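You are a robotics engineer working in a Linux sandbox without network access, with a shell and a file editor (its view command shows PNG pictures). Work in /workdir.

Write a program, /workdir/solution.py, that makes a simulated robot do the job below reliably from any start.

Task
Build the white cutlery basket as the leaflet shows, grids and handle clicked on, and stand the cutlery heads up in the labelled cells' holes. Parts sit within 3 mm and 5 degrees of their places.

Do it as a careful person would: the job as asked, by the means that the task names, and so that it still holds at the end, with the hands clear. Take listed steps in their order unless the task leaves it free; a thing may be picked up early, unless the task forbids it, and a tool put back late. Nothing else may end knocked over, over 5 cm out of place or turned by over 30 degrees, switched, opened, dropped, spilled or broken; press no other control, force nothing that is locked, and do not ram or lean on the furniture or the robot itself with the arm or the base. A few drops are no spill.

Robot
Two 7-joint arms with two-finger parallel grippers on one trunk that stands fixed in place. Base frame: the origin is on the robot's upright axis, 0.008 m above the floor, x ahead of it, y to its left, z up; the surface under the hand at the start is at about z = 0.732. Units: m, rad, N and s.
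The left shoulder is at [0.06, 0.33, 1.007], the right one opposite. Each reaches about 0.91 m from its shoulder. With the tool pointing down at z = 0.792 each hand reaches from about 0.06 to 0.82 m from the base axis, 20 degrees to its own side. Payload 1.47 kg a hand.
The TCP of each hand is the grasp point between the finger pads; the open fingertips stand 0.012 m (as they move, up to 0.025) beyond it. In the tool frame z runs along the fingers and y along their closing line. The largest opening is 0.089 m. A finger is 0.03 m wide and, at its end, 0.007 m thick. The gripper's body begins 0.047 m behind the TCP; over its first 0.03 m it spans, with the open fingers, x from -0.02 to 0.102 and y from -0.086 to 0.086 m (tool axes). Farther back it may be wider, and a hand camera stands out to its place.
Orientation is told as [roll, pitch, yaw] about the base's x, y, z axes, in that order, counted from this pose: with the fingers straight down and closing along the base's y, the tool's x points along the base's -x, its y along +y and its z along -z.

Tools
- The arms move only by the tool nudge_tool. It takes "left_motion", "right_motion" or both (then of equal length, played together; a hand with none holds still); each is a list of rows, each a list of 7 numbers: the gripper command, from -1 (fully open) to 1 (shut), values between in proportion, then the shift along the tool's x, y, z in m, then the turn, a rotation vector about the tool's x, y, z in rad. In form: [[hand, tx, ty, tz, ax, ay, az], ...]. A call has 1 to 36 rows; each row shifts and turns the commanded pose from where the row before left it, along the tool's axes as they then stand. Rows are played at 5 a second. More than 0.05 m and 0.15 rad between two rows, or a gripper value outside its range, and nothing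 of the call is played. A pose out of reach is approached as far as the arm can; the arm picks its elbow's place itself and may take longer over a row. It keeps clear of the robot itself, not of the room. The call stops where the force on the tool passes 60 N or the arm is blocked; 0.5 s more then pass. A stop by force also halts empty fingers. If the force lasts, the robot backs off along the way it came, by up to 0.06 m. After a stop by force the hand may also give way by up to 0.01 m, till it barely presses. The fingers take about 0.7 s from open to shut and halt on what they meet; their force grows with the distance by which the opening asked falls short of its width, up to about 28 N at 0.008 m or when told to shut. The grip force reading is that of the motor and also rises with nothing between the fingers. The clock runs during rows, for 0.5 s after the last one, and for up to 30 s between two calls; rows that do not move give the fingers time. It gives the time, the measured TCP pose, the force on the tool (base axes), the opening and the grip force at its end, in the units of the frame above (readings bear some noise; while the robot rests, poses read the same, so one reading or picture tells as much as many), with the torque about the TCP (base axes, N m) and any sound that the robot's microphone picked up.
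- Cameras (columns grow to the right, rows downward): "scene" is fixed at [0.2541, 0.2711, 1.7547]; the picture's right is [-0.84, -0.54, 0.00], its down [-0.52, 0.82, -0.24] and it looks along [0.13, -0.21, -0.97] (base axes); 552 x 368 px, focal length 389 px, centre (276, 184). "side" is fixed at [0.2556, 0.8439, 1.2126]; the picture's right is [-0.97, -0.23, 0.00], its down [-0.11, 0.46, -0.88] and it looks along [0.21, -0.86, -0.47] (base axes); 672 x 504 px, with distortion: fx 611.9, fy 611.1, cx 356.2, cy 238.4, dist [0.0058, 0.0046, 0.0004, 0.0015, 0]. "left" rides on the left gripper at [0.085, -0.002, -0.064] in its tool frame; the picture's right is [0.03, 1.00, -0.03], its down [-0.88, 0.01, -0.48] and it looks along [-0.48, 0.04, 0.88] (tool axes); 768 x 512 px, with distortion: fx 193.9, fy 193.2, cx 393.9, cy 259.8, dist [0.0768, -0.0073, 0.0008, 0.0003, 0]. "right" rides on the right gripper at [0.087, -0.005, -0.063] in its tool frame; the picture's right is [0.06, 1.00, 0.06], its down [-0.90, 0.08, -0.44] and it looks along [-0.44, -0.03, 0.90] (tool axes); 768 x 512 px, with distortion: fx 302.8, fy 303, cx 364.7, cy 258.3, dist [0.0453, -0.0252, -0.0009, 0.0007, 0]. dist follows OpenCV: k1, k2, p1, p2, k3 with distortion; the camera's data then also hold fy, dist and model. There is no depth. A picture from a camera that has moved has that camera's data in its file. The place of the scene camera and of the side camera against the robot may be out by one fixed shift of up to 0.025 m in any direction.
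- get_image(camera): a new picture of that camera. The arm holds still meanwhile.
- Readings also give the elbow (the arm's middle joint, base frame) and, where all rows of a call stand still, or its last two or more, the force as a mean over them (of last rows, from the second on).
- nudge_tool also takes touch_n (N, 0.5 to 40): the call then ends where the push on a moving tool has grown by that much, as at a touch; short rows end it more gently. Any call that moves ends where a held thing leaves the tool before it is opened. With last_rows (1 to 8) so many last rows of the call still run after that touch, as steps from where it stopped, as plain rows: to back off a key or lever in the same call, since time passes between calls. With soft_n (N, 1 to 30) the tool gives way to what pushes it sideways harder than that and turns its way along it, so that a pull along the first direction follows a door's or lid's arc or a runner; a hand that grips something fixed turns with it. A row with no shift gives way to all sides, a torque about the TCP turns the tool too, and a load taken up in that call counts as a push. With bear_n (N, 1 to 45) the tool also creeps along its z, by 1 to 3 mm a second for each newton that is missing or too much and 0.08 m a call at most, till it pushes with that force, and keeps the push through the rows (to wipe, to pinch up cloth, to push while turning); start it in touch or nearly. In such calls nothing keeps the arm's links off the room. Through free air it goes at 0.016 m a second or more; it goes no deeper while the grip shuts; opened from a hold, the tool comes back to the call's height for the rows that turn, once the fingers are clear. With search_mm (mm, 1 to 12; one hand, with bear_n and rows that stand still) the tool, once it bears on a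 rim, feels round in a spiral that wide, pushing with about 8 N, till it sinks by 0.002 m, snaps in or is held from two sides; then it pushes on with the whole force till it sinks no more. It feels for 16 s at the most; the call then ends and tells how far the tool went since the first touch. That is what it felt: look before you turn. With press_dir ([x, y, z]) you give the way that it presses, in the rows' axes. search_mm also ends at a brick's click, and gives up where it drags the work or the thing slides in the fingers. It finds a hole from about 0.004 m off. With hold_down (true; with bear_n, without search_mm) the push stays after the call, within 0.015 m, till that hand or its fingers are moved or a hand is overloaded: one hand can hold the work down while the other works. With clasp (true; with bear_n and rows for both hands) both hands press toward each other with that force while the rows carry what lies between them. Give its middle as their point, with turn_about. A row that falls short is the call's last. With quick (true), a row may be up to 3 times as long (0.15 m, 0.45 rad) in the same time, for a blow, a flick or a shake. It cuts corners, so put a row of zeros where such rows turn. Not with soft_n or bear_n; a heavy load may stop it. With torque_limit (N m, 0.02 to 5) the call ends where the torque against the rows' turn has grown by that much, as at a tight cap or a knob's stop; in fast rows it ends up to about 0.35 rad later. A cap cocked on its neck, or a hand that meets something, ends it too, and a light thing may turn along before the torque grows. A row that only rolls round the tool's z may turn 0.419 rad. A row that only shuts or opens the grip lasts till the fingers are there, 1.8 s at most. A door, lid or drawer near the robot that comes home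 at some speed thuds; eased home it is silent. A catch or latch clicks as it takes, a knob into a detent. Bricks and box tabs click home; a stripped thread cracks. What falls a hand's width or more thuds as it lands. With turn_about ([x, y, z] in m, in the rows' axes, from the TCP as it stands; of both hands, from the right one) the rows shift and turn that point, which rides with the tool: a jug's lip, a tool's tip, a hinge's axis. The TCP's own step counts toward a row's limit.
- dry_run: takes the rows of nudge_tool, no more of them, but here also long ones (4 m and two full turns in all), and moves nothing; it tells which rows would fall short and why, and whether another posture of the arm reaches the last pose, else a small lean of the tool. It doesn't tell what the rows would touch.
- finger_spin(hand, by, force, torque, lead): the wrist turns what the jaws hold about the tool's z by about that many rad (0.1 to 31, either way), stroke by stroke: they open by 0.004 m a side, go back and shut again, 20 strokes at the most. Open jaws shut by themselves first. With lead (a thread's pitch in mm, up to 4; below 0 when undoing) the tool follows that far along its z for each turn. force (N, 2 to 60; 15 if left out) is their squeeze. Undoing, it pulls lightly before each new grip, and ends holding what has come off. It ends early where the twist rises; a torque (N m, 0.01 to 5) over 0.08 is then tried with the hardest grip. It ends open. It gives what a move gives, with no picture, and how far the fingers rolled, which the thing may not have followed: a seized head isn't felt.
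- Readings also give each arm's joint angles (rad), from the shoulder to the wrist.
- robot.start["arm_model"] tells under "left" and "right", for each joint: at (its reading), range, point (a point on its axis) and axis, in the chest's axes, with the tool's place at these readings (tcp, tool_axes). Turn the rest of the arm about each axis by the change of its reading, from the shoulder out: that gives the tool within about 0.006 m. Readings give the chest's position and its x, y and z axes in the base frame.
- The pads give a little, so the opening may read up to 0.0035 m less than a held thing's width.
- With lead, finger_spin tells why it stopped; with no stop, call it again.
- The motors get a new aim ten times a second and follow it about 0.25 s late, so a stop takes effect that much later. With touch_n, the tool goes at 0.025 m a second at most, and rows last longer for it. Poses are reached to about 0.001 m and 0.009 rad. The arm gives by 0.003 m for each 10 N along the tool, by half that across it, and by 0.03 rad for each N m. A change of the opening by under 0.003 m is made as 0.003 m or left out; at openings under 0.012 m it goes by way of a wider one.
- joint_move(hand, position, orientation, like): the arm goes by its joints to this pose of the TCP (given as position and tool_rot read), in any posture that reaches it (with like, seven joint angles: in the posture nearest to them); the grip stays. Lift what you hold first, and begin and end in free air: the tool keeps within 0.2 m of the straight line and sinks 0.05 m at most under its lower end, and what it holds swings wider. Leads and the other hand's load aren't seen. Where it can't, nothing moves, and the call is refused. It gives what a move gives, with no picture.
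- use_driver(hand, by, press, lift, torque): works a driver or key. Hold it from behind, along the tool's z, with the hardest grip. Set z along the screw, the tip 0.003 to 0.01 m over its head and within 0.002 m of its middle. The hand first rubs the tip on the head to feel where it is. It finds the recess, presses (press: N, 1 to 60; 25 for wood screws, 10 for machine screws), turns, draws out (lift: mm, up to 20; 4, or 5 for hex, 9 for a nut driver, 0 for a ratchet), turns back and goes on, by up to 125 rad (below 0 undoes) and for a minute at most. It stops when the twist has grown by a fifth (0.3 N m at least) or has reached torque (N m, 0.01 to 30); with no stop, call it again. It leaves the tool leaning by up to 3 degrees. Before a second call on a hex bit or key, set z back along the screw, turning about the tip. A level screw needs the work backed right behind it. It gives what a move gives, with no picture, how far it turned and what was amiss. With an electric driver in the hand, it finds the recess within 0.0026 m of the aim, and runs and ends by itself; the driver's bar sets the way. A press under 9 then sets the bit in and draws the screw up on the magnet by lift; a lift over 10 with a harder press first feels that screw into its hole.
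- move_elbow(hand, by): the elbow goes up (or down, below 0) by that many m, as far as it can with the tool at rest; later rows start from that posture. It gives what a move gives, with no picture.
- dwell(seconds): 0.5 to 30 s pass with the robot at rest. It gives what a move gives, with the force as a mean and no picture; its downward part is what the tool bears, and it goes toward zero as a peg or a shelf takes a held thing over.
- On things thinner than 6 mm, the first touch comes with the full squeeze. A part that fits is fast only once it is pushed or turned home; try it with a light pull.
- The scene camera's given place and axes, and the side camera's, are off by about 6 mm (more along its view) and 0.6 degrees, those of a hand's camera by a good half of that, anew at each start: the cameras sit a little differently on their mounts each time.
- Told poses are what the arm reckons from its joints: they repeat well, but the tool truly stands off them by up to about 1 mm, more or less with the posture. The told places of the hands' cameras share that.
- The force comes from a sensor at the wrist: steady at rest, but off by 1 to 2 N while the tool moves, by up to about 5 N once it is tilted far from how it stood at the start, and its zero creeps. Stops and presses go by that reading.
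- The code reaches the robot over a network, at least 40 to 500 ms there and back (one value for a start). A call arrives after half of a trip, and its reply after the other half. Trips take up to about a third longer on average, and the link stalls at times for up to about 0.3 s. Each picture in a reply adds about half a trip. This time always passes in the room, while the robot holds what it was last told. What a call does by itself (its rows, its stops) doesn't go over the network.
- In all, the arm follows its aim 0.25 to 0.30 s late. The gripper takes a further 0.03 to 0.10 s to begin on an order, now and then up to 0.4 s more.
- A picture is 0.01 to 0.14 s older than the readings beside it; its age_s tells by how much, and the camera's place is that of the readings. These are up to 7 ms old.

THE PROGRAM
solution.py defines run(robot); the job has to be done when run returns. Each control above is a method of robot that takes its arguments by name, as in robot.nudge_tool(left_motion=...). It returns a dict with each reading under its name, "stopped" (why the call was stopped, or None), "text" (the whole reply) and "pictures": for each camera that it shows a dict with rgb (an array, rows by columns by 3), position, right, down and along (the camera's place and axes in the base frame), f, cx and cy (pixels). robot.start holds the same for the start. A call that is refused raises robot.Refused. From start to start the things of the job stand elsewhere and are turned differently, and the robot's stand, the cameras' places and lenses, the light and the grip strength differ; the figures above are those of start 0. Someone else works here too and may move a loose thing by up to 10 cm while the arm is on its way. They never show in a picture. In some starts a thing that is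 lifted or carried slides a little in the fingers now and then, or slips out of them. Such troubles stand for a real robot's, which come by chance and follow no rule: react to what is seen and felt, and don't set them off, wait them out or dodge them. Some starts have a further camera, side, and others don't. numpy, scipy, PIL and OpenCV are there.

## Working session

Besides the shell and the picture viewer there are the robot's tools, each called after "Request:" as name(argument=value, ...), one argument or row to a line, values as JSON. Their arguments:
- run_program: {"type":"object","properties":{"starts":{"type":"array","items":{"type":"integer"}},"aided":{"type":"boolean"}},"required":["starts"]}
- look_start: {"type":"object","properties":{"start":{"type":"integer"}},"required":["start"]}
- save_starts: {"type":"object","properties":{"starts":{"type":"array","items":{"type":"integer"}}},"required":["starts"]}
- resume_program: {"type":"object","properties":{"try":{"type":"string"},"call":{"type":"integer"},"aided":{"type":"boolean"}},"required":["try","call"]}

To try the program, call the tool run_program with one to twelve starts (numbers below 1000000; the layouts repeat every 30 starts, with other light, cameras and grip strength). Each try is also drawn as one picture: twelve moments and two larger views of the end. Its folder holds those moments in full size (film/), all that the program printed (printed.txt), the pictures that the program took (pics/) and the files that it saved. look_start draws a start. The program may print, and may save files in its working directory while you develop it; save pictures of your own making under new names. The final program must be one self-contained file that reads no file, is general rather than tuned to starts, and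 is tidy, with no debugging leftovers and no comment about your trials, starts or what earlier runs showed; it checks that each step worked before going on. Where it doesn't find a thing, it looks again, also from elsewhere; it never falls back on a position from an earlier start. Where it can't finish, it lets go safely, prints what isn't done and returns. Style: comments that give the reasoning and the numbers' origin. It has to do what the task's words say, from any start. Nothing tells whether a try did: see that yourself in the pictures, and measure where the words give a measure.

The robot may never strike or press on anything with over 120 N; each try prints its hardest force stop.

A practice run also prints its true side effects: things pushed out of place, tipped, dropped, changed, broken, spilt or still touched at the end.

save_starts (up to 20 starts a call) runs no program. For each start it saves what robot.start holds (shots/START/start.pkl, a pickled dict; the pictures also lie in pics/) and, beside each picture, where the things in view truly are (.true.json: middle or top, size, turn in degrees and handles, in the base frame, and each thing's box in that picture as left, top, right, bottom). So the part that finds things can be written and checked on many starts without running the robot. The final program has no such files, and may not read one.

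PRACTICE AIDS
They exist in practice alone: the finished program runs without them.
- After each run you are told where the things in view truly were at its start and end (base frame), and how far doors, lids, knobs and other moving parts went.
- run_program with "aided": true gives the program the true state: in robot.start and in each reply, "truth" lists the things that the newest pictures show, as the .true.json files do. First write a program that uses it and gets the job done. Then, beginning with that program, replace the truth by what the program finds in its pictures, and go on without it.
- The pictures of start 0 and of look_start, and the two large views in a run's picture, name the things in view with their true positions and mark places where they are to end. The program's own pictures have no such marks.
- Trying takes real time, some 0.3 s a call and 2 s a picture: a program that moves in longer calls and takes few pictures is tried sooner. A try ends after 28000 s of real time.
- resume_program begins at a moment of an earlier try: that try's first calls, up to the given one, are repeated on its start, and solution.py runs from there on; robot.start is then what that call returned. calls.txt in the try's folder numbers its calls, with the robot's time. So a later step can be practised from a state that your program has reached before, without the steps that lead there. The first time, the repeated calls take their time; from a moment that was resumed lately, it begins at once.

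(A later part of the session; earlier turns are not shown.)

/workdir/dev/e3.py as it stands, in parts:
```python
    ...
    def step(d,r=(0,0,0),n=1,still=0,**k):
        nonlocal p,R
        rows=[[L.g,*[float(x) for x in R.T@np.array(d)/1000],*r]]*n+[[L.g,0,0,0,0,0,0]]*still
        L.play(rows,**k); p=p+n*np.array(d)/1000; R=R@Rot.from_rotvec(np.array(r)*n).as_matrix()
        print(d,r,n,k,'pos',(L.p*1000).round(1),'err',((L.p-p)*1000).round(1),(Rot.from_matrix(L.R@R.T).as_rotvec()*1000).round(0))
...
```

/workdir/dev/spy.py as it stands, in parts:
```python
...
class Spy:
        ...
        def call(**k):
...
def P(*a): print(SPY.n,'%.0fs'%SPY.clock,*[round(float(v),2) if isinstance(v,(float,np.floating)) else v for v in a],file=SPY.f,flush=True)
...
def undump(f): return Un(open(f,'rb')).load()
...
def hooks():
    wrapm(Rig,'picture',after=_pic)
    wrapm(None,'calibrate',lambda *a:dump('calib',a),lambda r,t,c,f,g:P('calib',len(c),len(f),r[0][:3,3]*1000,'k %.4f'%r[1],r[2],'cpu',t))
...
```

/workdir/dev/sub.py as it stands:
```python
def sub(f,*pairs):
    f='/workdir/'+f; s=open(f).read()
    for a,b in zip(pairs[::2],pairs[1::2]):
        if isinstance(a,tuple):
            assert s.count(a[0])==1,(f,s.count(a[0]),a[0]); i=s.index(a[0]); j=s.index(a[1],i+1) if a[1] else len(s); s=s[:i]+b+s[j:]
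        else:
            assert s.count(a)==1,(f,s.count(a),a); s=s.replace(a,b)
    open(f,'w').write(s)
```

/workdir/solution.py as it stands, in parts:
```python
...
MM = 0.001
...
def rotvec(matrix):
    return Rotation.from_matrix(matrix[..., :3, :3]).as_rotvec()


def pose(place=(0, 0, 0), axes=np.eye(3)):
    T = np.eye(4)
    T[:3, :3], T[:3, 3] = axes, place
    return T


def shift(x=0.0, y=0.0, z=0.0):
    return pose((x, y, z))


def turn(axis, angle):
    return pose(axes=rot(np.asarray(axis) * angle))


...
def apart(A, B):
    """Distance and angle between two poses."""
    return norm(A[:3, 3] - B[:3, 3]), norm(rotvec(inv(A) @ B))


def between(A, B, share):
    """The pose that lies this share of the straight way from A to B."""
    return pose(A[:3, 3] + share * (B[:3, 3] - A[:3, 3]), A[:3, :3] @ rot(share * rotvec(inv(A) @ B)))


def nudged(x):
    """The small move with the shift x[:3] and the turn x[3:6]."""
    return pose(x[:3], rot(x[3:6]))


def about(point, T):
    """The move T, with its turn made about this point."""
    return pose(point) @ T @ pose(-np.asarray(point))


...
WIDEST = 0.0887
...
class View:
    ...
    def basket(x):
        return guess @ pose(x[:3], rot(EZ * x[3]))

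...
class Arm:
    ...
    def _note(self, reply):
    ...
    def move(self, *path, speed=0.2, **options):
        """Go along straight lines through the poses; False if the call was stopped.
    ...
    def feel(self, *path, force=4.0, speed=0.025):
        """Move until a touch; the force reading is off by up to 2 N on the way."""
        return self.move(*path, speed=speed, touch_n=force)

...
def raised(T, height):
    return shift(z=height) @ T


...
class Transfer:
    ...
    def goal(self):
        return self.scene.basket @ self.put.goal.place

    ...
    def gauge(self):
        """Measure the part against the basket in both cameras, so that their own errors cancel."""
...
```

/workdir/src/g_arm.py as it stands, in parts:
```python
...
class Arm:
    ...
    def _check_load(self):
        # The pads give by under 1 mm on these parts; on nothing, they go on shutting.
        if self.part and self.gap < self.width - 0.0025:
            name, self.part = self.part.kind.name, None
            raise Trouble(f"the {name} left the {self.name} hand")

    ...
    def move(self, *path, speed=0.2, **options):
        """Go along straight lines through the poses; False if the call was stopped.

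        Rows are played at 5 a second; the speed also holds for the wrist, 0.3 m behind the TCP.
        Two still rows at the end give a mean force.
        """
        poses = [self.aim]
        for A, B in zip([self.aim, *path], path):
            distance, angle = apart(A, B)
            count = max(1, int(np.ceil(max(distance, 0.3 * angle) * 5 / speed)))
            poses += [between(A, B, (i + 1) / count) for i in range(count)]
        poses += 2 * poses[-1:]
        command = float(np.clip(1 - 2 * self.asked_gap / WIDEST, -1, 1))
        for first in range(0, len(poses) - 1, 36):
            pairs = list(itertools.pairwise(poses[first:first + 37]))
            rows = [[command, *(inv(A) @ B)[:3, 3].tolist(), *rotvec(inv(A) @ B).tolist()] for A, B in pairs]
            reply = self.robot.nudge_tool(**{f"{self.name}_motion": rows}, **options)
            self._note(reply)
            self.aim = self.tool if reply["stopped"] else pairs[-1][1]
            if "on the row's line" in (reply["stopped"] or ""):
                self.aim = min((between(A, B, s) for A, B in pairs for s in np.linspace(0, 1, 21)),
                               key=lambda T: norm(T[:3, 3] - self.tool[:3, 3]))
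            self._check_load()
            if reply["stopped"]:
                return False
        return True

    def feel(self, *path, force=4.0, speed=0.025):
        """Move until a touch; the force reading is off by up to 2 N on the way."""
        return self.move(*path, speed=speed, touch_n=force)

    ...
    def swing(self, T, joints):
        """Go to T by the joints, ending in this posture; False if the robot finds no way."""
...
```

```bash
cd /workdir && cat runs/015*/trace.txt | cut -c1-330
```

```text
7 352s (0, 0) [ 0.1  0.8 -0.5] [-1.   0.3  7.1] r[-3.4 -5.9 -0. ] F[ 0.1 -1.9 -0.1] [-1.8  0.3  3.1] r[ 0.   0.1 -0.2] F[ 0.7 -2.8  0.1] [-0.5  0.3  2.5] r[ 0.   0.1 -0.2] F[-0.3 -2.4 -0.3]
16 365s (1, 0) [-0.2  0.1 -0.2] [-0.2  0.2  7.2] r[-3.5 -5.8 -0.1] F[ 0.3 -2.5 -0.1] [-0.7  0.4  3.3] r[-0.   0.1  0. ] F[ 0.2 -3.6 -0.3] [0.1 0.1 3.2] r[-0.   0.1  0. ] F[-0.6 -2.6 -0.2]
25 378s (-1, 0) [ 0.   0.  -0.1] [-3.   0.   8.5] r[-3.4 -5.9 -0. ] F[ 0.7 -2.4  0.6] [-2.9  0.3  3.2] r[-0.1  0.   0.1] F[ 0.3 -3.3  0.1] [-1.8  0.2  2.6] r[-0.1  0.   0.1] F[ 0.4 -3.2 -0.3]
34 390s (0, 1) [-0.3  0.1 -0.1] [-1.7  0.4  9. ] r[-3.7 -5.9  0. ] F[ 1.2 -3.9 -1. ] [-1.9  1.1  4.7] r[-0.2 -0.2  0. ] F[ 0.4 -3.8 -0.1] [-0.8  0.8  4.2] r[-0.1 -0.1  0. ] F[ 0.1 -3.2 -0.2]
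43 404s (0, -1) [-0.   0.2 -0. ] [-1.9  0.2  9. ] r[-3.6 -5.7 -0.1] F[ 1.6 -1.6  0.9] [-1.6  0.7  4.4] r[-0.1  0.  -0.1] F[ 0.7  0.  -0.6] [-0.1 -0.3  4.8] r[-0.1  0.1  0. ] F[-0.4 -0.4 -0.2]
52 416s (1, 1) [-0.1 -0.1  0. ] [-1.4  0.1  9.4] r[-3.7 -5.5 -0. ] F[ 1.  -2.9 -0.8] [-1.1  0.5  5.9] r[-0.3 -0.   0. ] F[ 0.9 -3.5  0.7] [0.1 0.6 5.2] r[-0.   0.1 -0. ] F[-0.4 -2.7  1. ]
61 429s (-1, -1) [-0.1 -0.3  0. ] [-3.2 -0.2  9.1] r[-3.3 -5.4 -0.2] F[ 0.7 -0.1  0.1] [-3.4 -0.5  5.9] r[-0.1  0.2 -0.3] F[0.  0.1 2.4] [-2.9 -0.8  5.8] r[ 0.   0.3 -0.4] F[-1.1  0.4  2.8]
70 441s (1, -1) [ 0.8  0.3 -0. ] [-1.   0.1  8.3] r[-3.5 -5.4 -0.3] F[ 0.5 -0.5  0. ] [-0.9  0.2  4.7] r[ 0.1  0.3 -0.3] F[-0.2 -0.1 -0.6] [-0.5 -0.   4.2] r[ 0.1  0.3 -0.1] F[-0.6 -0.2 -0.4]
79 454s (-1, 1) [-0.3  0.   0. ] [-3.   0.1  9.6] r[-3.4 -5.7 -0.1] F[ 1.7 -3.3 -1.3] [-3.3  0.3  6.6] r[-0.3  0.3 -0.2] F[ 0.1 -3.3  1.9] [-1.5  0.2  6.6] r[-0.3  0.4 -0.3] F[ 0.5 -3.5  2. ]
88 466s (0, 0) [-0.2 -0.1  0. ] [-1.9 -0.1  9.3] r[-3.4 -5.7 -0.1] F[ 1.2 -2.6 -1. ] [-2.4  0.8  5.2] r[-0.2  0.4  0.2] F[ 0.8 -3.2  0.1] [-1.   0.8  4.9] r[-0.2  0.4  0.2] F[ 0.6 -2.9  0.2]
97 479s (0, 0) [-0.2  0.1 -0. ] [-2.6  0.2 10.1] r[-3.4 -5.5 -0.1] F[ 1.3 -2.8 -0.7] [-2.4  0.5  6.5] r[ 0.   0.3 -0. ] F[-0.5 -3.   1.4] [-0.8  0.8  6.4] r[0.1 0.4 0.1] F[-1.4 -2.   2.3]
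106 492s (1.7, 0) [ 0.6 -0.1 -0.1] [-0.4  0.5 10. ] r[-3.4 -5.5 -0. ] F[-0.1  0.  -0.4] [-0.2  0.8  6. ] r[-0.1  0.3  0.1] F[ 0.  -0.4 -0.2] [1.  0.4 6.1] r[-0.1  0.3  0.1] F[-0.2 -0.1  0. ]
115 504s (-1.7, 0) [-0.1  0.   0.1] [-3.6  0.2 10.3] r[-3.4 -5.1 -0.2] F[ 0.1 -2.5  0.3] [-3.6  0.5  6. ] r[-0.1  0.3 -0.1] F[-0.2 -0.3  0. ] [-2.3  0.   6. ] r[-0.1  0.3 -0.1] F[ 0.1 -0.1  0.2]
122 528s !! nudge_tool {'the left tool went since the first touch': '[-0.0027, -0.0006, -0.0051]'}
122 528s search (1.5, 0) [-0.3 -0.   0.1] [ 0.2 -1.8  1.3] r[-0.   0.6  0.1] F[1.3 5.6 6.7]
130 552s !! nudge_tool {'the left tool went since the first touch': '[-0.0019, 0.0006, -0.004]'}
130 552s search (-1.5, 0) [ 0.4 -0.5 -0. ] [-2.3 -0.5  1.6] r[ 0.  -1.5  0.1] F[1.8 4.3 6.2]
```

```bash
cd /workdir && cat > dev/e11.py <<'EOF'
def run(robot):
    global SPY
    SPY=Spy(robot); hooks()
    S,V,t=undump('/workdir/runs/014_start12/st/205_reg.pkl'); a=t.arm; u=S.unit
    def over(step):
        frame=pose(t.goal[:3,3],S.basket[:3,:3]); return frame@step@inv(frame)@t.goal
    def st(): return '%s'%(((a.tool-a.aim)[:3,3]*1000).round(1))
    tip=about(np.array([-22.5,39,0])*u,turn([-0.06,-0.1,0],1))
    steps=[shift(2*MM,-2*MM,0.013)@tip,shift(2*MM,-2*MM,3*MM)@tip,shift(-1.3*MM,0.3*MM,3*MM)@tip,shift(-1.3*MM,0.3*MM,3*MM),shift(z=3*MM),shift(z=0.016)]
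    t.gauge()
    for mode,up in (('move',0.03),('feel',0.03),('move',0),('feel',0)):
      for i in range(4):
        L=[]
        for s in steps:
            T=raised(over(s)@inv(a.held),up)
            a.feel(T,force=7,speed=0.02) if mode=='feel' else a.move(T,speed=0.02); L.append(st())
        P(mode,up,*L)
    P(SPY.last['text'])
EOF
cat src/*.py dev/spy.py dev/e11.py > solution.py
```

```text
(no output)
```

Request:
resume_program(
  try="014_start12",
  call=205,
  aided=true,
)

```text
start 12: the program ran to its end; ended at 527 s after 98 calls; force stops 0; side effects: cb grid0 is still touched; picture: runs/016_start12/film.png
truly, at the start (base frame, m): grey divider middle [0.583, 0.19, 0.778], turned -86.0 degrees; grey divider middle [0.571, 0.145, 0.778], turned -86.0 degrees; blue fork middle [0.595, -0.182, 0.758], turned -86.0 degrees; blue fork middle [0.602, -0.287, 0.758], turned -86.0 degrees; red spoon middle [0.603, -0.323, 0.758], turned -86.0 degrees; red spoon middle [0.596, -0.217, 0.758], turned -86.0 degrees; yellow teaspoon middle [0.584, -0.253, 0.758], turned -86.0 degrees; yellow teaspoon middle [0.591, -0.359, 0.758], turned -86.0 degrees; teal grid middle [0.462, 0.025, 0.75], turned -99.0 degrees; teal grid middle [0.452, 0.297, 0.75], turned -52.0 degrees; teal grid middle [0.584, 0.333, 0.75], turned 124.0 degrees; teal handle middle [0.674, 0.223, 0.789], turned 151.0 degrees
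truly, at the end (base frame, m): grey divider middle [0.637, -0.058, 0.782], turned 94.0 degrees; blue fork middle [0.596, -0.182, 0.758], turned -86.0 degrees; blue fork middle [0.603, -0.287, 0.758], turned -86.0 degrees; red spoon middle [0.603, -0.323, 0.758], turned -86.0 degrees; red spoon middle [0.596, -0.217, 0.758], turned -86.0 degrees; yellow teaspoon middle [0.584, -0.253, 0.758], turned -86.0 degrees; yellow teaspoon middle [0.591, -0.359, 0.758], turned -86.0 degrees; teal grid middle [0.644, -0.092, 0.84], turned 94.0 degrees; teal grid middle [0.634, -0.017, 0.823], turned -86.0 degrees; teal grid middle [0.629, 0.065, 0.823], turned 94.0 degrees; teal handle middle [0.674, 0.223, 0.789], turned 151.0 degrees; white cutlery basket middle [0.641, -0.017, 0.781], turned -86.0 degrees; cutlery basket board middle [0.597, -0.019, 0.746], turned -86.0 degrees; basket leaflet middle [0.929, -0.011, 0.863], turned -95.0 degrees
```

```bash
cd /workdir && cat runs/016*/trace.txt | cut -c1-330; head -c 1200 runs/016*/calls.txt | tail -c 500
```

```text
8 355s move 0.03 [ 0.   0.6 -0.1] [ 0.3  0.4 -0.4] [ 0.7  0.2 -0.3] [-0.   0.5 -0.1] [0.  0.3 0.1] [-0.3  0.3 -0.4]
14 366s move 0.03 [ 0.   0.2 -0.3] [ 0.2  0.  -1. ] [ 0.4  0.  -0.5] [ 0.4  0.5 -0.5] [-0.4  0.5 -0.6] [ 0.5  0.7 -0.5]
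20 378s move 0.03 [ 0.7  1.  -0.9] [ 1.4  0.7 -0.5] [ 0.3  0.8 -0.7] [ 0.2  1.  -0.5] [ 0.8  0.7 -1.1] [ 0.2  0.9 -0.5]
26 389s move 0.03 [ 1.1  1.9 -0.5] [ 1.   1.2 -0.7] [ 0.9  1.6 -0.6] [ 0.4  1.3 -0.6] [ 0.8  1.4 -0.9] [ 0.7  1.3 -0.3]
32 401s feel 0.03 [ 1.3  1.7 -1.3] [ 1.4  1.5 -0.5] [ 1.5  1.8 -1.1] [ 1.   1.6 -0.4] [ 0.7  1.8 -0.7] [ 0.6  1.7 -0.5]
38 412s feel 0.03 [ 1.1  2.1 -0.8] [ 1.4  2.  -1.2] [ 1.5  2.5 -0.6] [ 1.1  2.3 -0.8] [ 1.3  2.2 -0.6] [ 1.   2.1 -1. ]
44 424s feel 0.03 [ 1.7  2.7 -1.4] [ 2.1  2.5 -1. ] [ 1.6  2.7 -1.5] [ 1.3  2.2 -1.1] [ 0.9  2.4 -1.4] [ 1.5  2.3 -1.3]
50 435s feel 0.03 [ 1.6  3.4 -1.5] [ 2.   3.1 -1.4] [ 1.6  2.5 -1.4] [ 2.2  3.2 -1.5] [ 1.6  3.1 -1.4] [ 1.9  3.1 -1. ]
56 447s move 0 [ 2.   2.9 -1.3] [2.3 2.1 4.1] [3.3 1.8 4.1] [3.1 1.9 4.9] [3.1 2.1 4.9] [ 2.3  3.1 -1.4]
62 458s move 0 [ 2.5  2.7 -1. ] [2.7 2.9 3.7] [3.4 1.8 3.9] [3.3 2.3 4.8] [2.8 2.5 5. ] [ 1.8  3.6 -1.8]
68 470s move 0 [ 2.   3.8 -1.4] [2.5 3.7 3.7] [3.3 1.4 3.9] [3.8 2.3 4.9] [3.3 2.6 4.7] [ 1.7  3.4 -1.4]
74 481s move 0 [ 2.6  4.  -1.1] [3.4 3.1 3.6] [3.8 2.4 4.2] [4.2 3.3 7.4] [4.7 3.6 7.1] [ 2.6  4.  -1.8]
80 493s feel 0 [ 2.5  4.7 -1.4] [ 3.3  4.2 -0.1] [4.4 2.8 4. ] [5.6 3.6 7.5] [5.1 3.6 7.6] [ 3.4  4.6 -0. ]
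86 504s feel 0 [ 4.1  4.7 -0.4] [4.5 4.2 3.6] [5.1 3.6 4.1] [5.9 3.9 7.4] [5.7 4.  7.3] [ 4.1  4.8 -0.6]
92 516s feel 0 [ 4.   5.1 -0.7] [4.6 4.4 3.8] [5.3 3.  4.2] [5.4 4.1 7.4] [6.3 4.4 7.4] [ 4.7  4.9 -0.5]
98 527s feel 0 [ 4.2  5.6 -1.1] [4.9 4.9 3.4] [5.7 3.1 4.2] [5.7 4.3 7.5] [6.2 4.6 7.3] [ 4.   5.5 -0.6]
98 527s clock: 527.3
left_position: [0.6443, -0.0945, 0.8591]
left_tool_rot: [0.002, -0.201, -1.506]
left_ft_force: [0.0, 0.0, -0.3]
left_mean force: [-0.09, -0.18, -0.1]
left_moment: [-0.02, 0.01, 0.0]
left_finger_gap: 0.0501
left_gripper_force: 28.3
left_joint angles: [0.6, 0.942, -0.035, 0.977, 0.209, 1.107, 2.135]
left_elbow: [0.282, 0.18, 1.137]
right_position: [0.5242, -0.1877, 0.9203]
right_tool_rot: [-0.904, 0.578, 2.728]
right_ft_force: [0.1, -0.4, -0.1]
right_mean force: [0.16, -0.39, -0.06]
right_moment: [0.12, -0.02, 0.02]
right_finger_gap: 0.0888
right_gripper_force: 0.0
right_joint angles: [0.354, -0.119, -0.162, 2.545, 2.005, 0.51, -1.51]
right_elbow: [0.0789, -0.3319, 1.304]
left joints allow a turn about the tool's z of: [5.585, -1.047]
chest position: [0.0001, -0.0002, 1.0072]
chest axes: [[1.0, 0.0, 0.0], [0.0, 1.0, 0.0], [0.0, 0.0, 1.0]]
image
39 55.0 s joint_move
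40 56.1 s dwell
41 56.1 s get_image
42 59.8 s joint_move
43 60.9 s dwell
44 60.9 s get_image
45 64.0 s joint_move
46 65.1 s dwell
47 65.2 s get_image
48 67.0 s joint_move
49 68.0 s dwell
50 68.1 s get_image
51 70.5 s joint_move
52 71.6 s dwell
53 71.6 s get_image
54 73.4 s nudge_tool
55 77.4 s joint_move
56 78.5 s dwell
57 78.7 s get_image
58 82.3 s joint_move
59 83.4 s dwell
60 106.5 s joint_move
61 107.5 s dwell
62 111.1 s joint_move
63 112.1 s dwell
64 113.9 s nudge
```

```bash
cd /workdir && cat > dev/e11.py <<'EOF'
def run(robot):
    global SPY
    SPY=Spy(robot); hooks()
    S,V,t=undump('/workdir/runs/014_start12/st/205_reg.pkl'); a=t.arm; u=S.unit
    a.move(raised(a.aim,0.05))
    def go(rows): a._note(SPY.nudge_tool(left_motion=[[1.0,*map(float,r)] for r in rows]))
    def cyc(name,*calls):
        T0=a.tool; L=[]
        for i in range(4):
            for c in calls: go(c)
            D=inv(T0)@a.tool; L.append('%s%s'%((D[:3,3]*1000).round(1),np.degrees(rotvec(D)).round(1)))
        P(name,*L)
    Z=[[0]*6]*2
    cyc('round',[[0.00104,0,0,0,0,0]]*30+Z,[[-0.0312,0,0,0,0,0]]+Z)
    cyc('roundrot',[[0,0,0,0,0,0.0034]]*30+Z,[[0,0,0,0,0,-0.102]]+Z)
    cyc('order',[[0.03,0,0,0,0,0.12]]+Z,[[0,0,0,0,0,-0.12],[-0.03,0,0,0,0,0]]+Z)
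    cyc('calls',*[[[0.004,0,0,0,0,0]]+Z]*3,[[-0.012,0,0,0,0,0]]+Z)
    cyc('small',*[[[0.0007,0,0,0,0,0]]+Z]*3,[[-0.0021,0,0,0,0,0]]+Z)
    cyc('tilt',[[0,0,0,0.013,0,0]]*9+Z,[[0,0,0,-0.013,0,0]]*9+Z)
    cyc('still',Z,Z)
EOF
cat src/*.py dev/spy.py dev/e11.py > solution.py
```

```text
(no output)
```

Request:
resume_program(
  try="014_start12",
  call=205,
)

```text
start 12: the program ran to its end; ended at 489 s after 73 calls; force stops 0; side effects: cb grid0 is still touched; picture: runs/017_start12/film.png
truly, at the start (base frame, m): grey divider middle [0.583, 0.19, 0.778], turned -86.0 degrees; grey divider middle [0.571, 0.145, 0.778], turned -86.0 degrees; blue fork middle [0.595, -0.182, 0.758], turned -86.0 degrees; blue fork middle [0.602, -0.287, 0.758], turned -86.0 degrees; red spoon middle [0.603, -0.323, 0.758], turned -86.0 degrees; red spoon middle [0.596, -0.217, 0.758], turned -86.0 degrees; yellow teaspoon middle [0.584, -0.253, 0.758], turned -86.0 degrees; yellow teaspoon middle [0.591, -0.359, 0.758], turned -86.0 degrees; teal grid middle [0.462, 0.025, 0.75], turned -99.0 degrees; teal grid middle [0.452, 0.297, 0.75], turned -52.0 degrees; teal grid middle [0.584, 0.333, 0.75], turned 124.0 degrees; teal handle middle [0.674, 0.223, 0.789], turned 151.0 degrees
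truly, at the end (base frame, m): grey divider middle [0.637, -0.058, 0.782], turned 94.0 degrees; blue fork middle [0.596, -0.182, 0.758], turned -86.0 degrees; blue fork middle [0.603, -0.287, 0.758], turned -86.0 degrees; red spoon middle [0.603, -0.323, 0.758], turned -86.0 degrees; red spoon middle [0.596, -0.217, 0.758], turned -86.0 degrees; yellow teaspoon middle [0.584, -0.253, 0.758], turned -86.0 degrees; yellow teaspoon middle [0.591, -0.359, 0.758], turned -86.0 degrees; teal grid middle [0.639, -0.1, 0.896], turned 95.0 degrees; teal grid middle [0.634, -0.017, 0.823], turned -86.0 degrees; teal grid middle [0.629, 0.065, 0.823], turned 94.0 degrees; teal handle middle [0.674, 0.223, 0.789], turned 151.0 degrees; white cutlery basket middle [0.641, -0.016, 0.781], turned -86.0 degrees; cutlery basket board middle [0.597, -0.019, 0.746], turned -86.0 degrees; basket leaflet middle [0.929, -0.011, 0.863], turned -95.0 degrees
```

```bash
cd /workdir && cat runs/017*/trace.txt | cut -c1-330
```

```text
9 377s round [-2.1  0.2  0. ][-0. -0. -0.] [-2.9 -0.6 -0.3][-0. -0. -0.] [-4.   0.  -0.1][0.  0.  0.1] [-5.2 -0.4 -0.4][-0. -0. -0.]
17 410s roundrot [0.4 0.3 0.3][-0.1 -0.1  0.2] [0.2 0.2 0.4][ 0.  -0.3 -0.3] [-0.4  0.8  0.1][ 0.3 -0.3 -0.3] [ 0.6  0.2 -0. ][ 0.  -0.4 -0.3]
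25 420s order [-1.  -0.3  0. ][-0.1 -0.  -0.3] [-0.4  0.1  0.2][-0.2  0.2 -0.2] [-0.3 -0.   0.3][-0.1  0.2 -0.2] [-0.3  0.2 -0.2][-0.2  0.3 -0.1]
41 439s calls [-0.5 -0.2  0.5][-0. -0.  0.] [-0.5 -0.4  0.5][-0. -0.  0.] [-0.1 -0.1  0.4][-0. -0.  0.] [-0.3 -0.2  0.5][-0. -0.  0.]
57 458s small [-0.   0.2  0.4][-0. -0.  0.] [-0.1  0.2 -0.5][-0. -0.  0.] [-0.2  0.3  0.6][-0. -0.  0.] [-0.5  0.3 -0.2][-0. -0.  0.]
65 482s tilt [ 1.3 -1.2 -0.3][-0.6 -0.2 -0.1] [ 1.4 -1.4 -0.1][-0.8 -0.2 -0.1] [ 1.2 -0.8  0.5][-0.6 -0.5 -0.2] [ 1.3 -1.2 -0.2][-0.5 -0.5  0.1]
73 489s still [-0.1 -0.   0.2][-0. -0. -0.] [-0.1 -0.   0.2][-0. -0. -0.] [-0.1 -0.   0.2][-0. -0. -0.] [-0.1 -0.   0.2][-0. -0. -0.]
```

```bash
cd /workdir && PYTHONPATH=dev python - <<'EOF'
from sub import sub
sub('src/g_arm.py',('        poses = [self.aim]\n','    def feel('),'''        poses = []
        for A, B in zip([self.aim, *path], path):
            distance, angle = apart(A, B)
            count = max(1, int(np.ceil(max(distance, 0.3 * angle) * 5 / speed)))
            poses += [between(A, B, (i + 1) / count) for i in range(count)]
        poses += 2 * poses[-1:]
        return all(self._play(poses[first:first + 36], options) for first in range(0, len(poses), 36))

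    def _play(self, poses, options):
        """One call. The robot takes rows to four decimals, so each row makes up for the rounding so far."""
        command, rows, aims = float(np.clip(1 - 2 * self.asked_gap / WIDEST, -1, 1)), [], [self.aim]
        for T in poses:
            step = inv(aims[-1]) @ T
            rows.append(np.round([*step[:3, 3], *rotvec(step)], 4).tolist())
            aims.append(aims[-1] @ nudged(rows[-1]))
        reply = self.robot.nudge_tool(**{f"{self.name}_motion": [[command, *row] for row in rows]}, **options)
        self._note(reply)
        self.aim = self.tool if reply["stopped"] else aims[-1]
        if "on the row's line" in (reply["stopped"] or ""):
            self.aim = min((between(A, B, s) for A, B in itertools.pairwise(aims) for s in np.linspace(0, 1, 21)),
                           key=lambda T: apart(T, self.tool) @ np.array([1, 0.1]))
        self._check_load()
        return not reply["stopped"]

''')
EOF
cat > dev/e11.py <<'EOF'
def run(robot):
    global SPY
    SPY=Spy(robot); hooks()
    S,V,t=undump('/workdir/runs/014_start12/st/205_reg.pkl'); a=t.arm; u=S.unit
    def over(step):
        frame=pose(t.goal[:3,3],S.basket[:3,:3]); return frame@step@inv(frame)@t.goal
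    def st():
        D=inv(t.goal)@t.part.T; return '%s r%s F%s'%((D[:3,3]*1000).round(1),np.degrees(rotvec(D)).round(1),a.force.round(1))
    tip=about(np.array([-22.5,39,0])*u,turn([-0.06,-0.1,0],1))
    steps=[shift(2*MM,-2*MM,0.013)@tip,shift(2*MM,-2*MM,3*MM)@tip,shift(-1.3*MM,-0.2*MM,3*MM)@tip,shift(-1.3*MM,0.2*MM,3*MM),shift(z=3*MM)]
    a.swing(raised(a.aim,0.01),a.joints)
    for off in [(0,0),(1,0),(-1,0),(0,1),(0,-1),(1,1),(-1,-1),(1,-1),(-1,1),(0,0),(1.7,0),(-1.7,0),(0,-1.7)]:
        b=S.basket; t.gauge(); o=shift(off[0]*MM,off[1]*MM)
        Ts=[over(o@s)@inv(a.held) for s in steps]
        a.feel(Ts[0]); L=[]
        for T in Ts[1:]:
            ok=a.feel(T,force=7,speed=0.02); L.append(st()+('' if ok else ' STOP'))
            if not ok: break
        P(off,((S.basket-b)[:3,3]*1000).round(1),*L[-3:])
        a.feel(raised(a.aim,0.012),force=10); a.feel(raised(t.goal,0.016)@inv(a.held))
    b=S.basket; t.gauge(); P(((S.basket-b)[:3,3]*1000).round(1))
EOF
cat src/*.py dev/spy.py dev/e11.py > solution.py
```

```text
(no output)
```

Request:
resume_program(
  try="014_start12",
  call=205,
)

```text
start 12: the program ran to its end; ended at 507 s after 121 calls; force stops 0; side effects: cb grid0 is still touched; picture: runs/018_start12/film.png
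truly, at the start (base frame, m): grey divider middle [0.583, 0.19, 0.778], turned -86.0 degrees; grey divider middle [0.571, 0.145, 0.778], turned -86.0 degrees; blue fork middle [0.595, -0.182, 0.758], turned -86.0 degrees; blue fork middle [0.602, -0.287, 0.758], turned -86.0 degrees; red spoon middle [0.603, -0.323, 0.758], turned -86.0 degrees; red spoon middle [0.596, -0.217, 0.758], turned -86.0 degrees; yellow teaspoon middle [0.584, -0.253, 0.758], turned -86.0 degrees; yellow teaspoon middle [0.591, -0.359, 0.758], turned -86.0 degrees; teal grid middle [0.462, 0.025, 0.75], turned -99.0 degrees; teal grid middle [0.452, 0.297, 0.75], turned -52.0 degrees; teal grid middle [0.584, 0.333, 0.75], turned 124.0 degrees; teal handle middle [0.674, 0.223, 0.789], turned 151.0 degrees
truly, at the end (base frame, m): grey divider middle [0.636, -0.058, 0.782], turned 94.0 degrees; blue fork middle [0.595, -0.182, 0.758], turned -86.0 degrees; blue fork middle [0.602, -0.287, 0.758], turned -86.0 degrees; red spoon middle [0.603, -0.323, 0.758], turned -86.0 degrees; red spoon middle [0.596, -0.217, 0.758], turned -86.0 degrees; yellow teaspoon middle [0.584, -0.253, 0.758], turned -86.0 degrees; yellow teaspoon middle [0.591, -0.359, 0.758], turned -86.0 degrees; teal grid middle [0.64, -0.098, 0.838], turned 94.0 degrees; teal grid middle [0.634, -0.017, 0.823], turned -86.0 degrees; teal grid middle [0.629, 0.065, 0.823], turned 94.0 degrees; teal handle middle [0.674, 0.223, 0.789], turned 151.0 degrees; white cutlery basket middle [0.641, -0.016, 0.781], turned -86.0 degrees; cutlery basket board middle [0.597, -0.019, 0.746], turned -86.0 degrees; basket leaflet middle [0.929, -0.011, 0.863], turned -95.0 degrees
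```

```bash
cd /workdir && cat runs/018*/trace.txt | cut -c1-330
```

```text
9 356s (0, 0) [ 0.2  0.7 -0.4] [-0.9  0.   7.4] r[-3.4 -5.9  0.1] F[ 0.5 -0.4  0. ] [-1.1 -0.2  2. ] r[-0.1 -0.  -0.1] F[ 0.7 -1.1 -0.4] [-0.6 -0.4  2.9] r[-0.1  0.1 -0.1] F[-0.9 -0.4 -0.5]
18 368s (1, 0) [-0.6  0.1 -0.3] [-0.6 -0.1  8.1] r[-3.6 -5.6 -0. ] F[ 0.6 -0.4 -0.5] [-0.2 -0.   2.7] r[-0.2 -0.  -0.2] F[-0.1 -0.6 -0.3] [1.1 0.1 2.5] r[-0.2 -0.  -0.2] F[-1.  -0.8  0. ]
27 380s (-1, 0) [ 0.3 -0.  -0.1] [-2.2 -0.1  7.2] r[-3.2 -5.8 -0.1] F[ 0.8  0.1 -0.3] [-2.1 -0.3  2.9] r[-0.3 -0.2  0.1] F[ 0.6 -0.9 -0.5] [-1.  -0.   2.8] r[-0.3 -0.2  0.1] F[ 0.1 -1.3 -0.1]
36 393s (0, 1) [-0.3  0.  -0.1] [-1.3  0.3  8.1] r[-3.5 -5.9  0.2] F[ 0.4 -2.4  0.8] [-1.5  0.2  2.6] r[-0.3 -0.2 -0. ] F[ 0.5 -3.3  0. ] [-0.4  0.2  2.3] r[-0.3 -0.1 -0.1] F[ 0.4 -3.3 -0.3]
45 405s (0, -1) [0.1 0.  0. ] [-1.4 -1.   7.2] r[-3.7 -5.9  0.1] F[0.7 0.1 0.2] [-1.1 -0.3  2.5] r[ 0.  -0.   0.2] F[ 0.7 -0.2 -0.1] [ 0.  -0.8  2.3] r[ 0.  -0.   0.3] F[-0.6  0.6 -0.2]
54 417s (1, 1) [-0.  -0.2 -0.1] [-0.6  0.5  7.3] r[-3.4 -5.9  0.1] F[ 0.6 -1.8 -0.3] [-0.2  0.7  2.9] r[-0.  -0.4  0. ] F[ 0.3 -3.1 -0.4] [0.6 0.6 2.5] r[-0.  -0.3  0. ] F[-1.  -2.7 -0.2]
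63 430s (-1, -1) [-0.   0.3 -0.1] [-1.8 -0.8  7.3] r[-3.4 -6.  -0. ] F[ 0.5 -0.2 -0.1] [-2.3 -0.7  2.5] r[-0.2 -0.3  0.1] F[ 0.4 -0.1 -0.4] [-1.2 -0.8  2.4] r[-0.2 -0.2  0.2] F[ 0.2  0.2 -0.5]
72 442s (1, -1) [ 0.1 -0.5  0.1] [-0.2 -0.7  6.9] r[-3.5 -6.   0. ] F[ 0.5  0.1 -0.4] [-0.2 -0.5  2.8] r[-0.1 -0.1  0.2] F[-0.1 -0.2 -0.3] [ 0.5 -0.9  2.5] r[-0.1 -0.1  0.2] F[-0.6 -0.2 -0.3]
81 455s (-1, 1) [ 0.2 -0.1  0. ] [-2.5  0.4  7.7] r[-3.5 -5.9  0.1] F[ 1.1 -1.6  0.4] [-2.2  0.9  2.4] r[ 0.2 -0.2  0.2] F[ 0.9 -1.2 -0.5] [-1.2  1.1  2.2] r[ 0.  -0.2  0.1] F[ 0.6 -1.8 -0.4]
90 467s (0, 0) [-0.6  0.5  0. ] [-1.3  0.3  7. ] r[-3.4 -5.9  0.3] F[ 0.8 -0.1 -0.3] [-1.2  0.2  3.1] r[ 0.  -0.4  0.1] F[ 0.8 -1.   0. ] [-0.2 -0.1  3.2] r[ 0.  -0.4  0.1] F[-0.1 -0.1 -0.2]
99 480s (1.7, 0) [-0.   0.2 -0.1] [ 0.3 -0.   7. ] r[-3.4 -6.   0.1] F[ 0.2 -0.1 -0.2] [0.3 0.  3. ] r[ 0.  -0.4  0.2] F[-0.6 -0.4 -0.1] [ 1.5 -0.4  2.9] r[ 0.1 -0.4  0.2] F[-0.7  0.   0. ]
108 492s (-1.7, 0) [0.4 0.  0.1] [-2.4 -0.   7.5] r[-3.4 -6.   0.4] F[ 0.8 -0.5  0. ] [-2.8 -0.   3.5] r[-0.4 -0.4  0.3] F[ 1.3 -2.3  0.8] [-1.7 -0.1  2.4] r[-0.4 -0.3  0.3] F[ 0.8 -0.4  0.3]
117 504s (0, -1.7) [-0.3 -0.2 -0. ] [-1.5 -1.9  7.2] r[-3.1 -6.   0.5] F[0.5 0.  0.1] [-1.  -2.2  6.1] r[-0.3 -0.2  0.3] F[0.2 0.  4.2] [-0.4 -2.6  6.1] r[-0.3 -0.   0. ] F[-1.6  0.7  4.7]
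121 507s [ 0.1  0.  -0.1]
```

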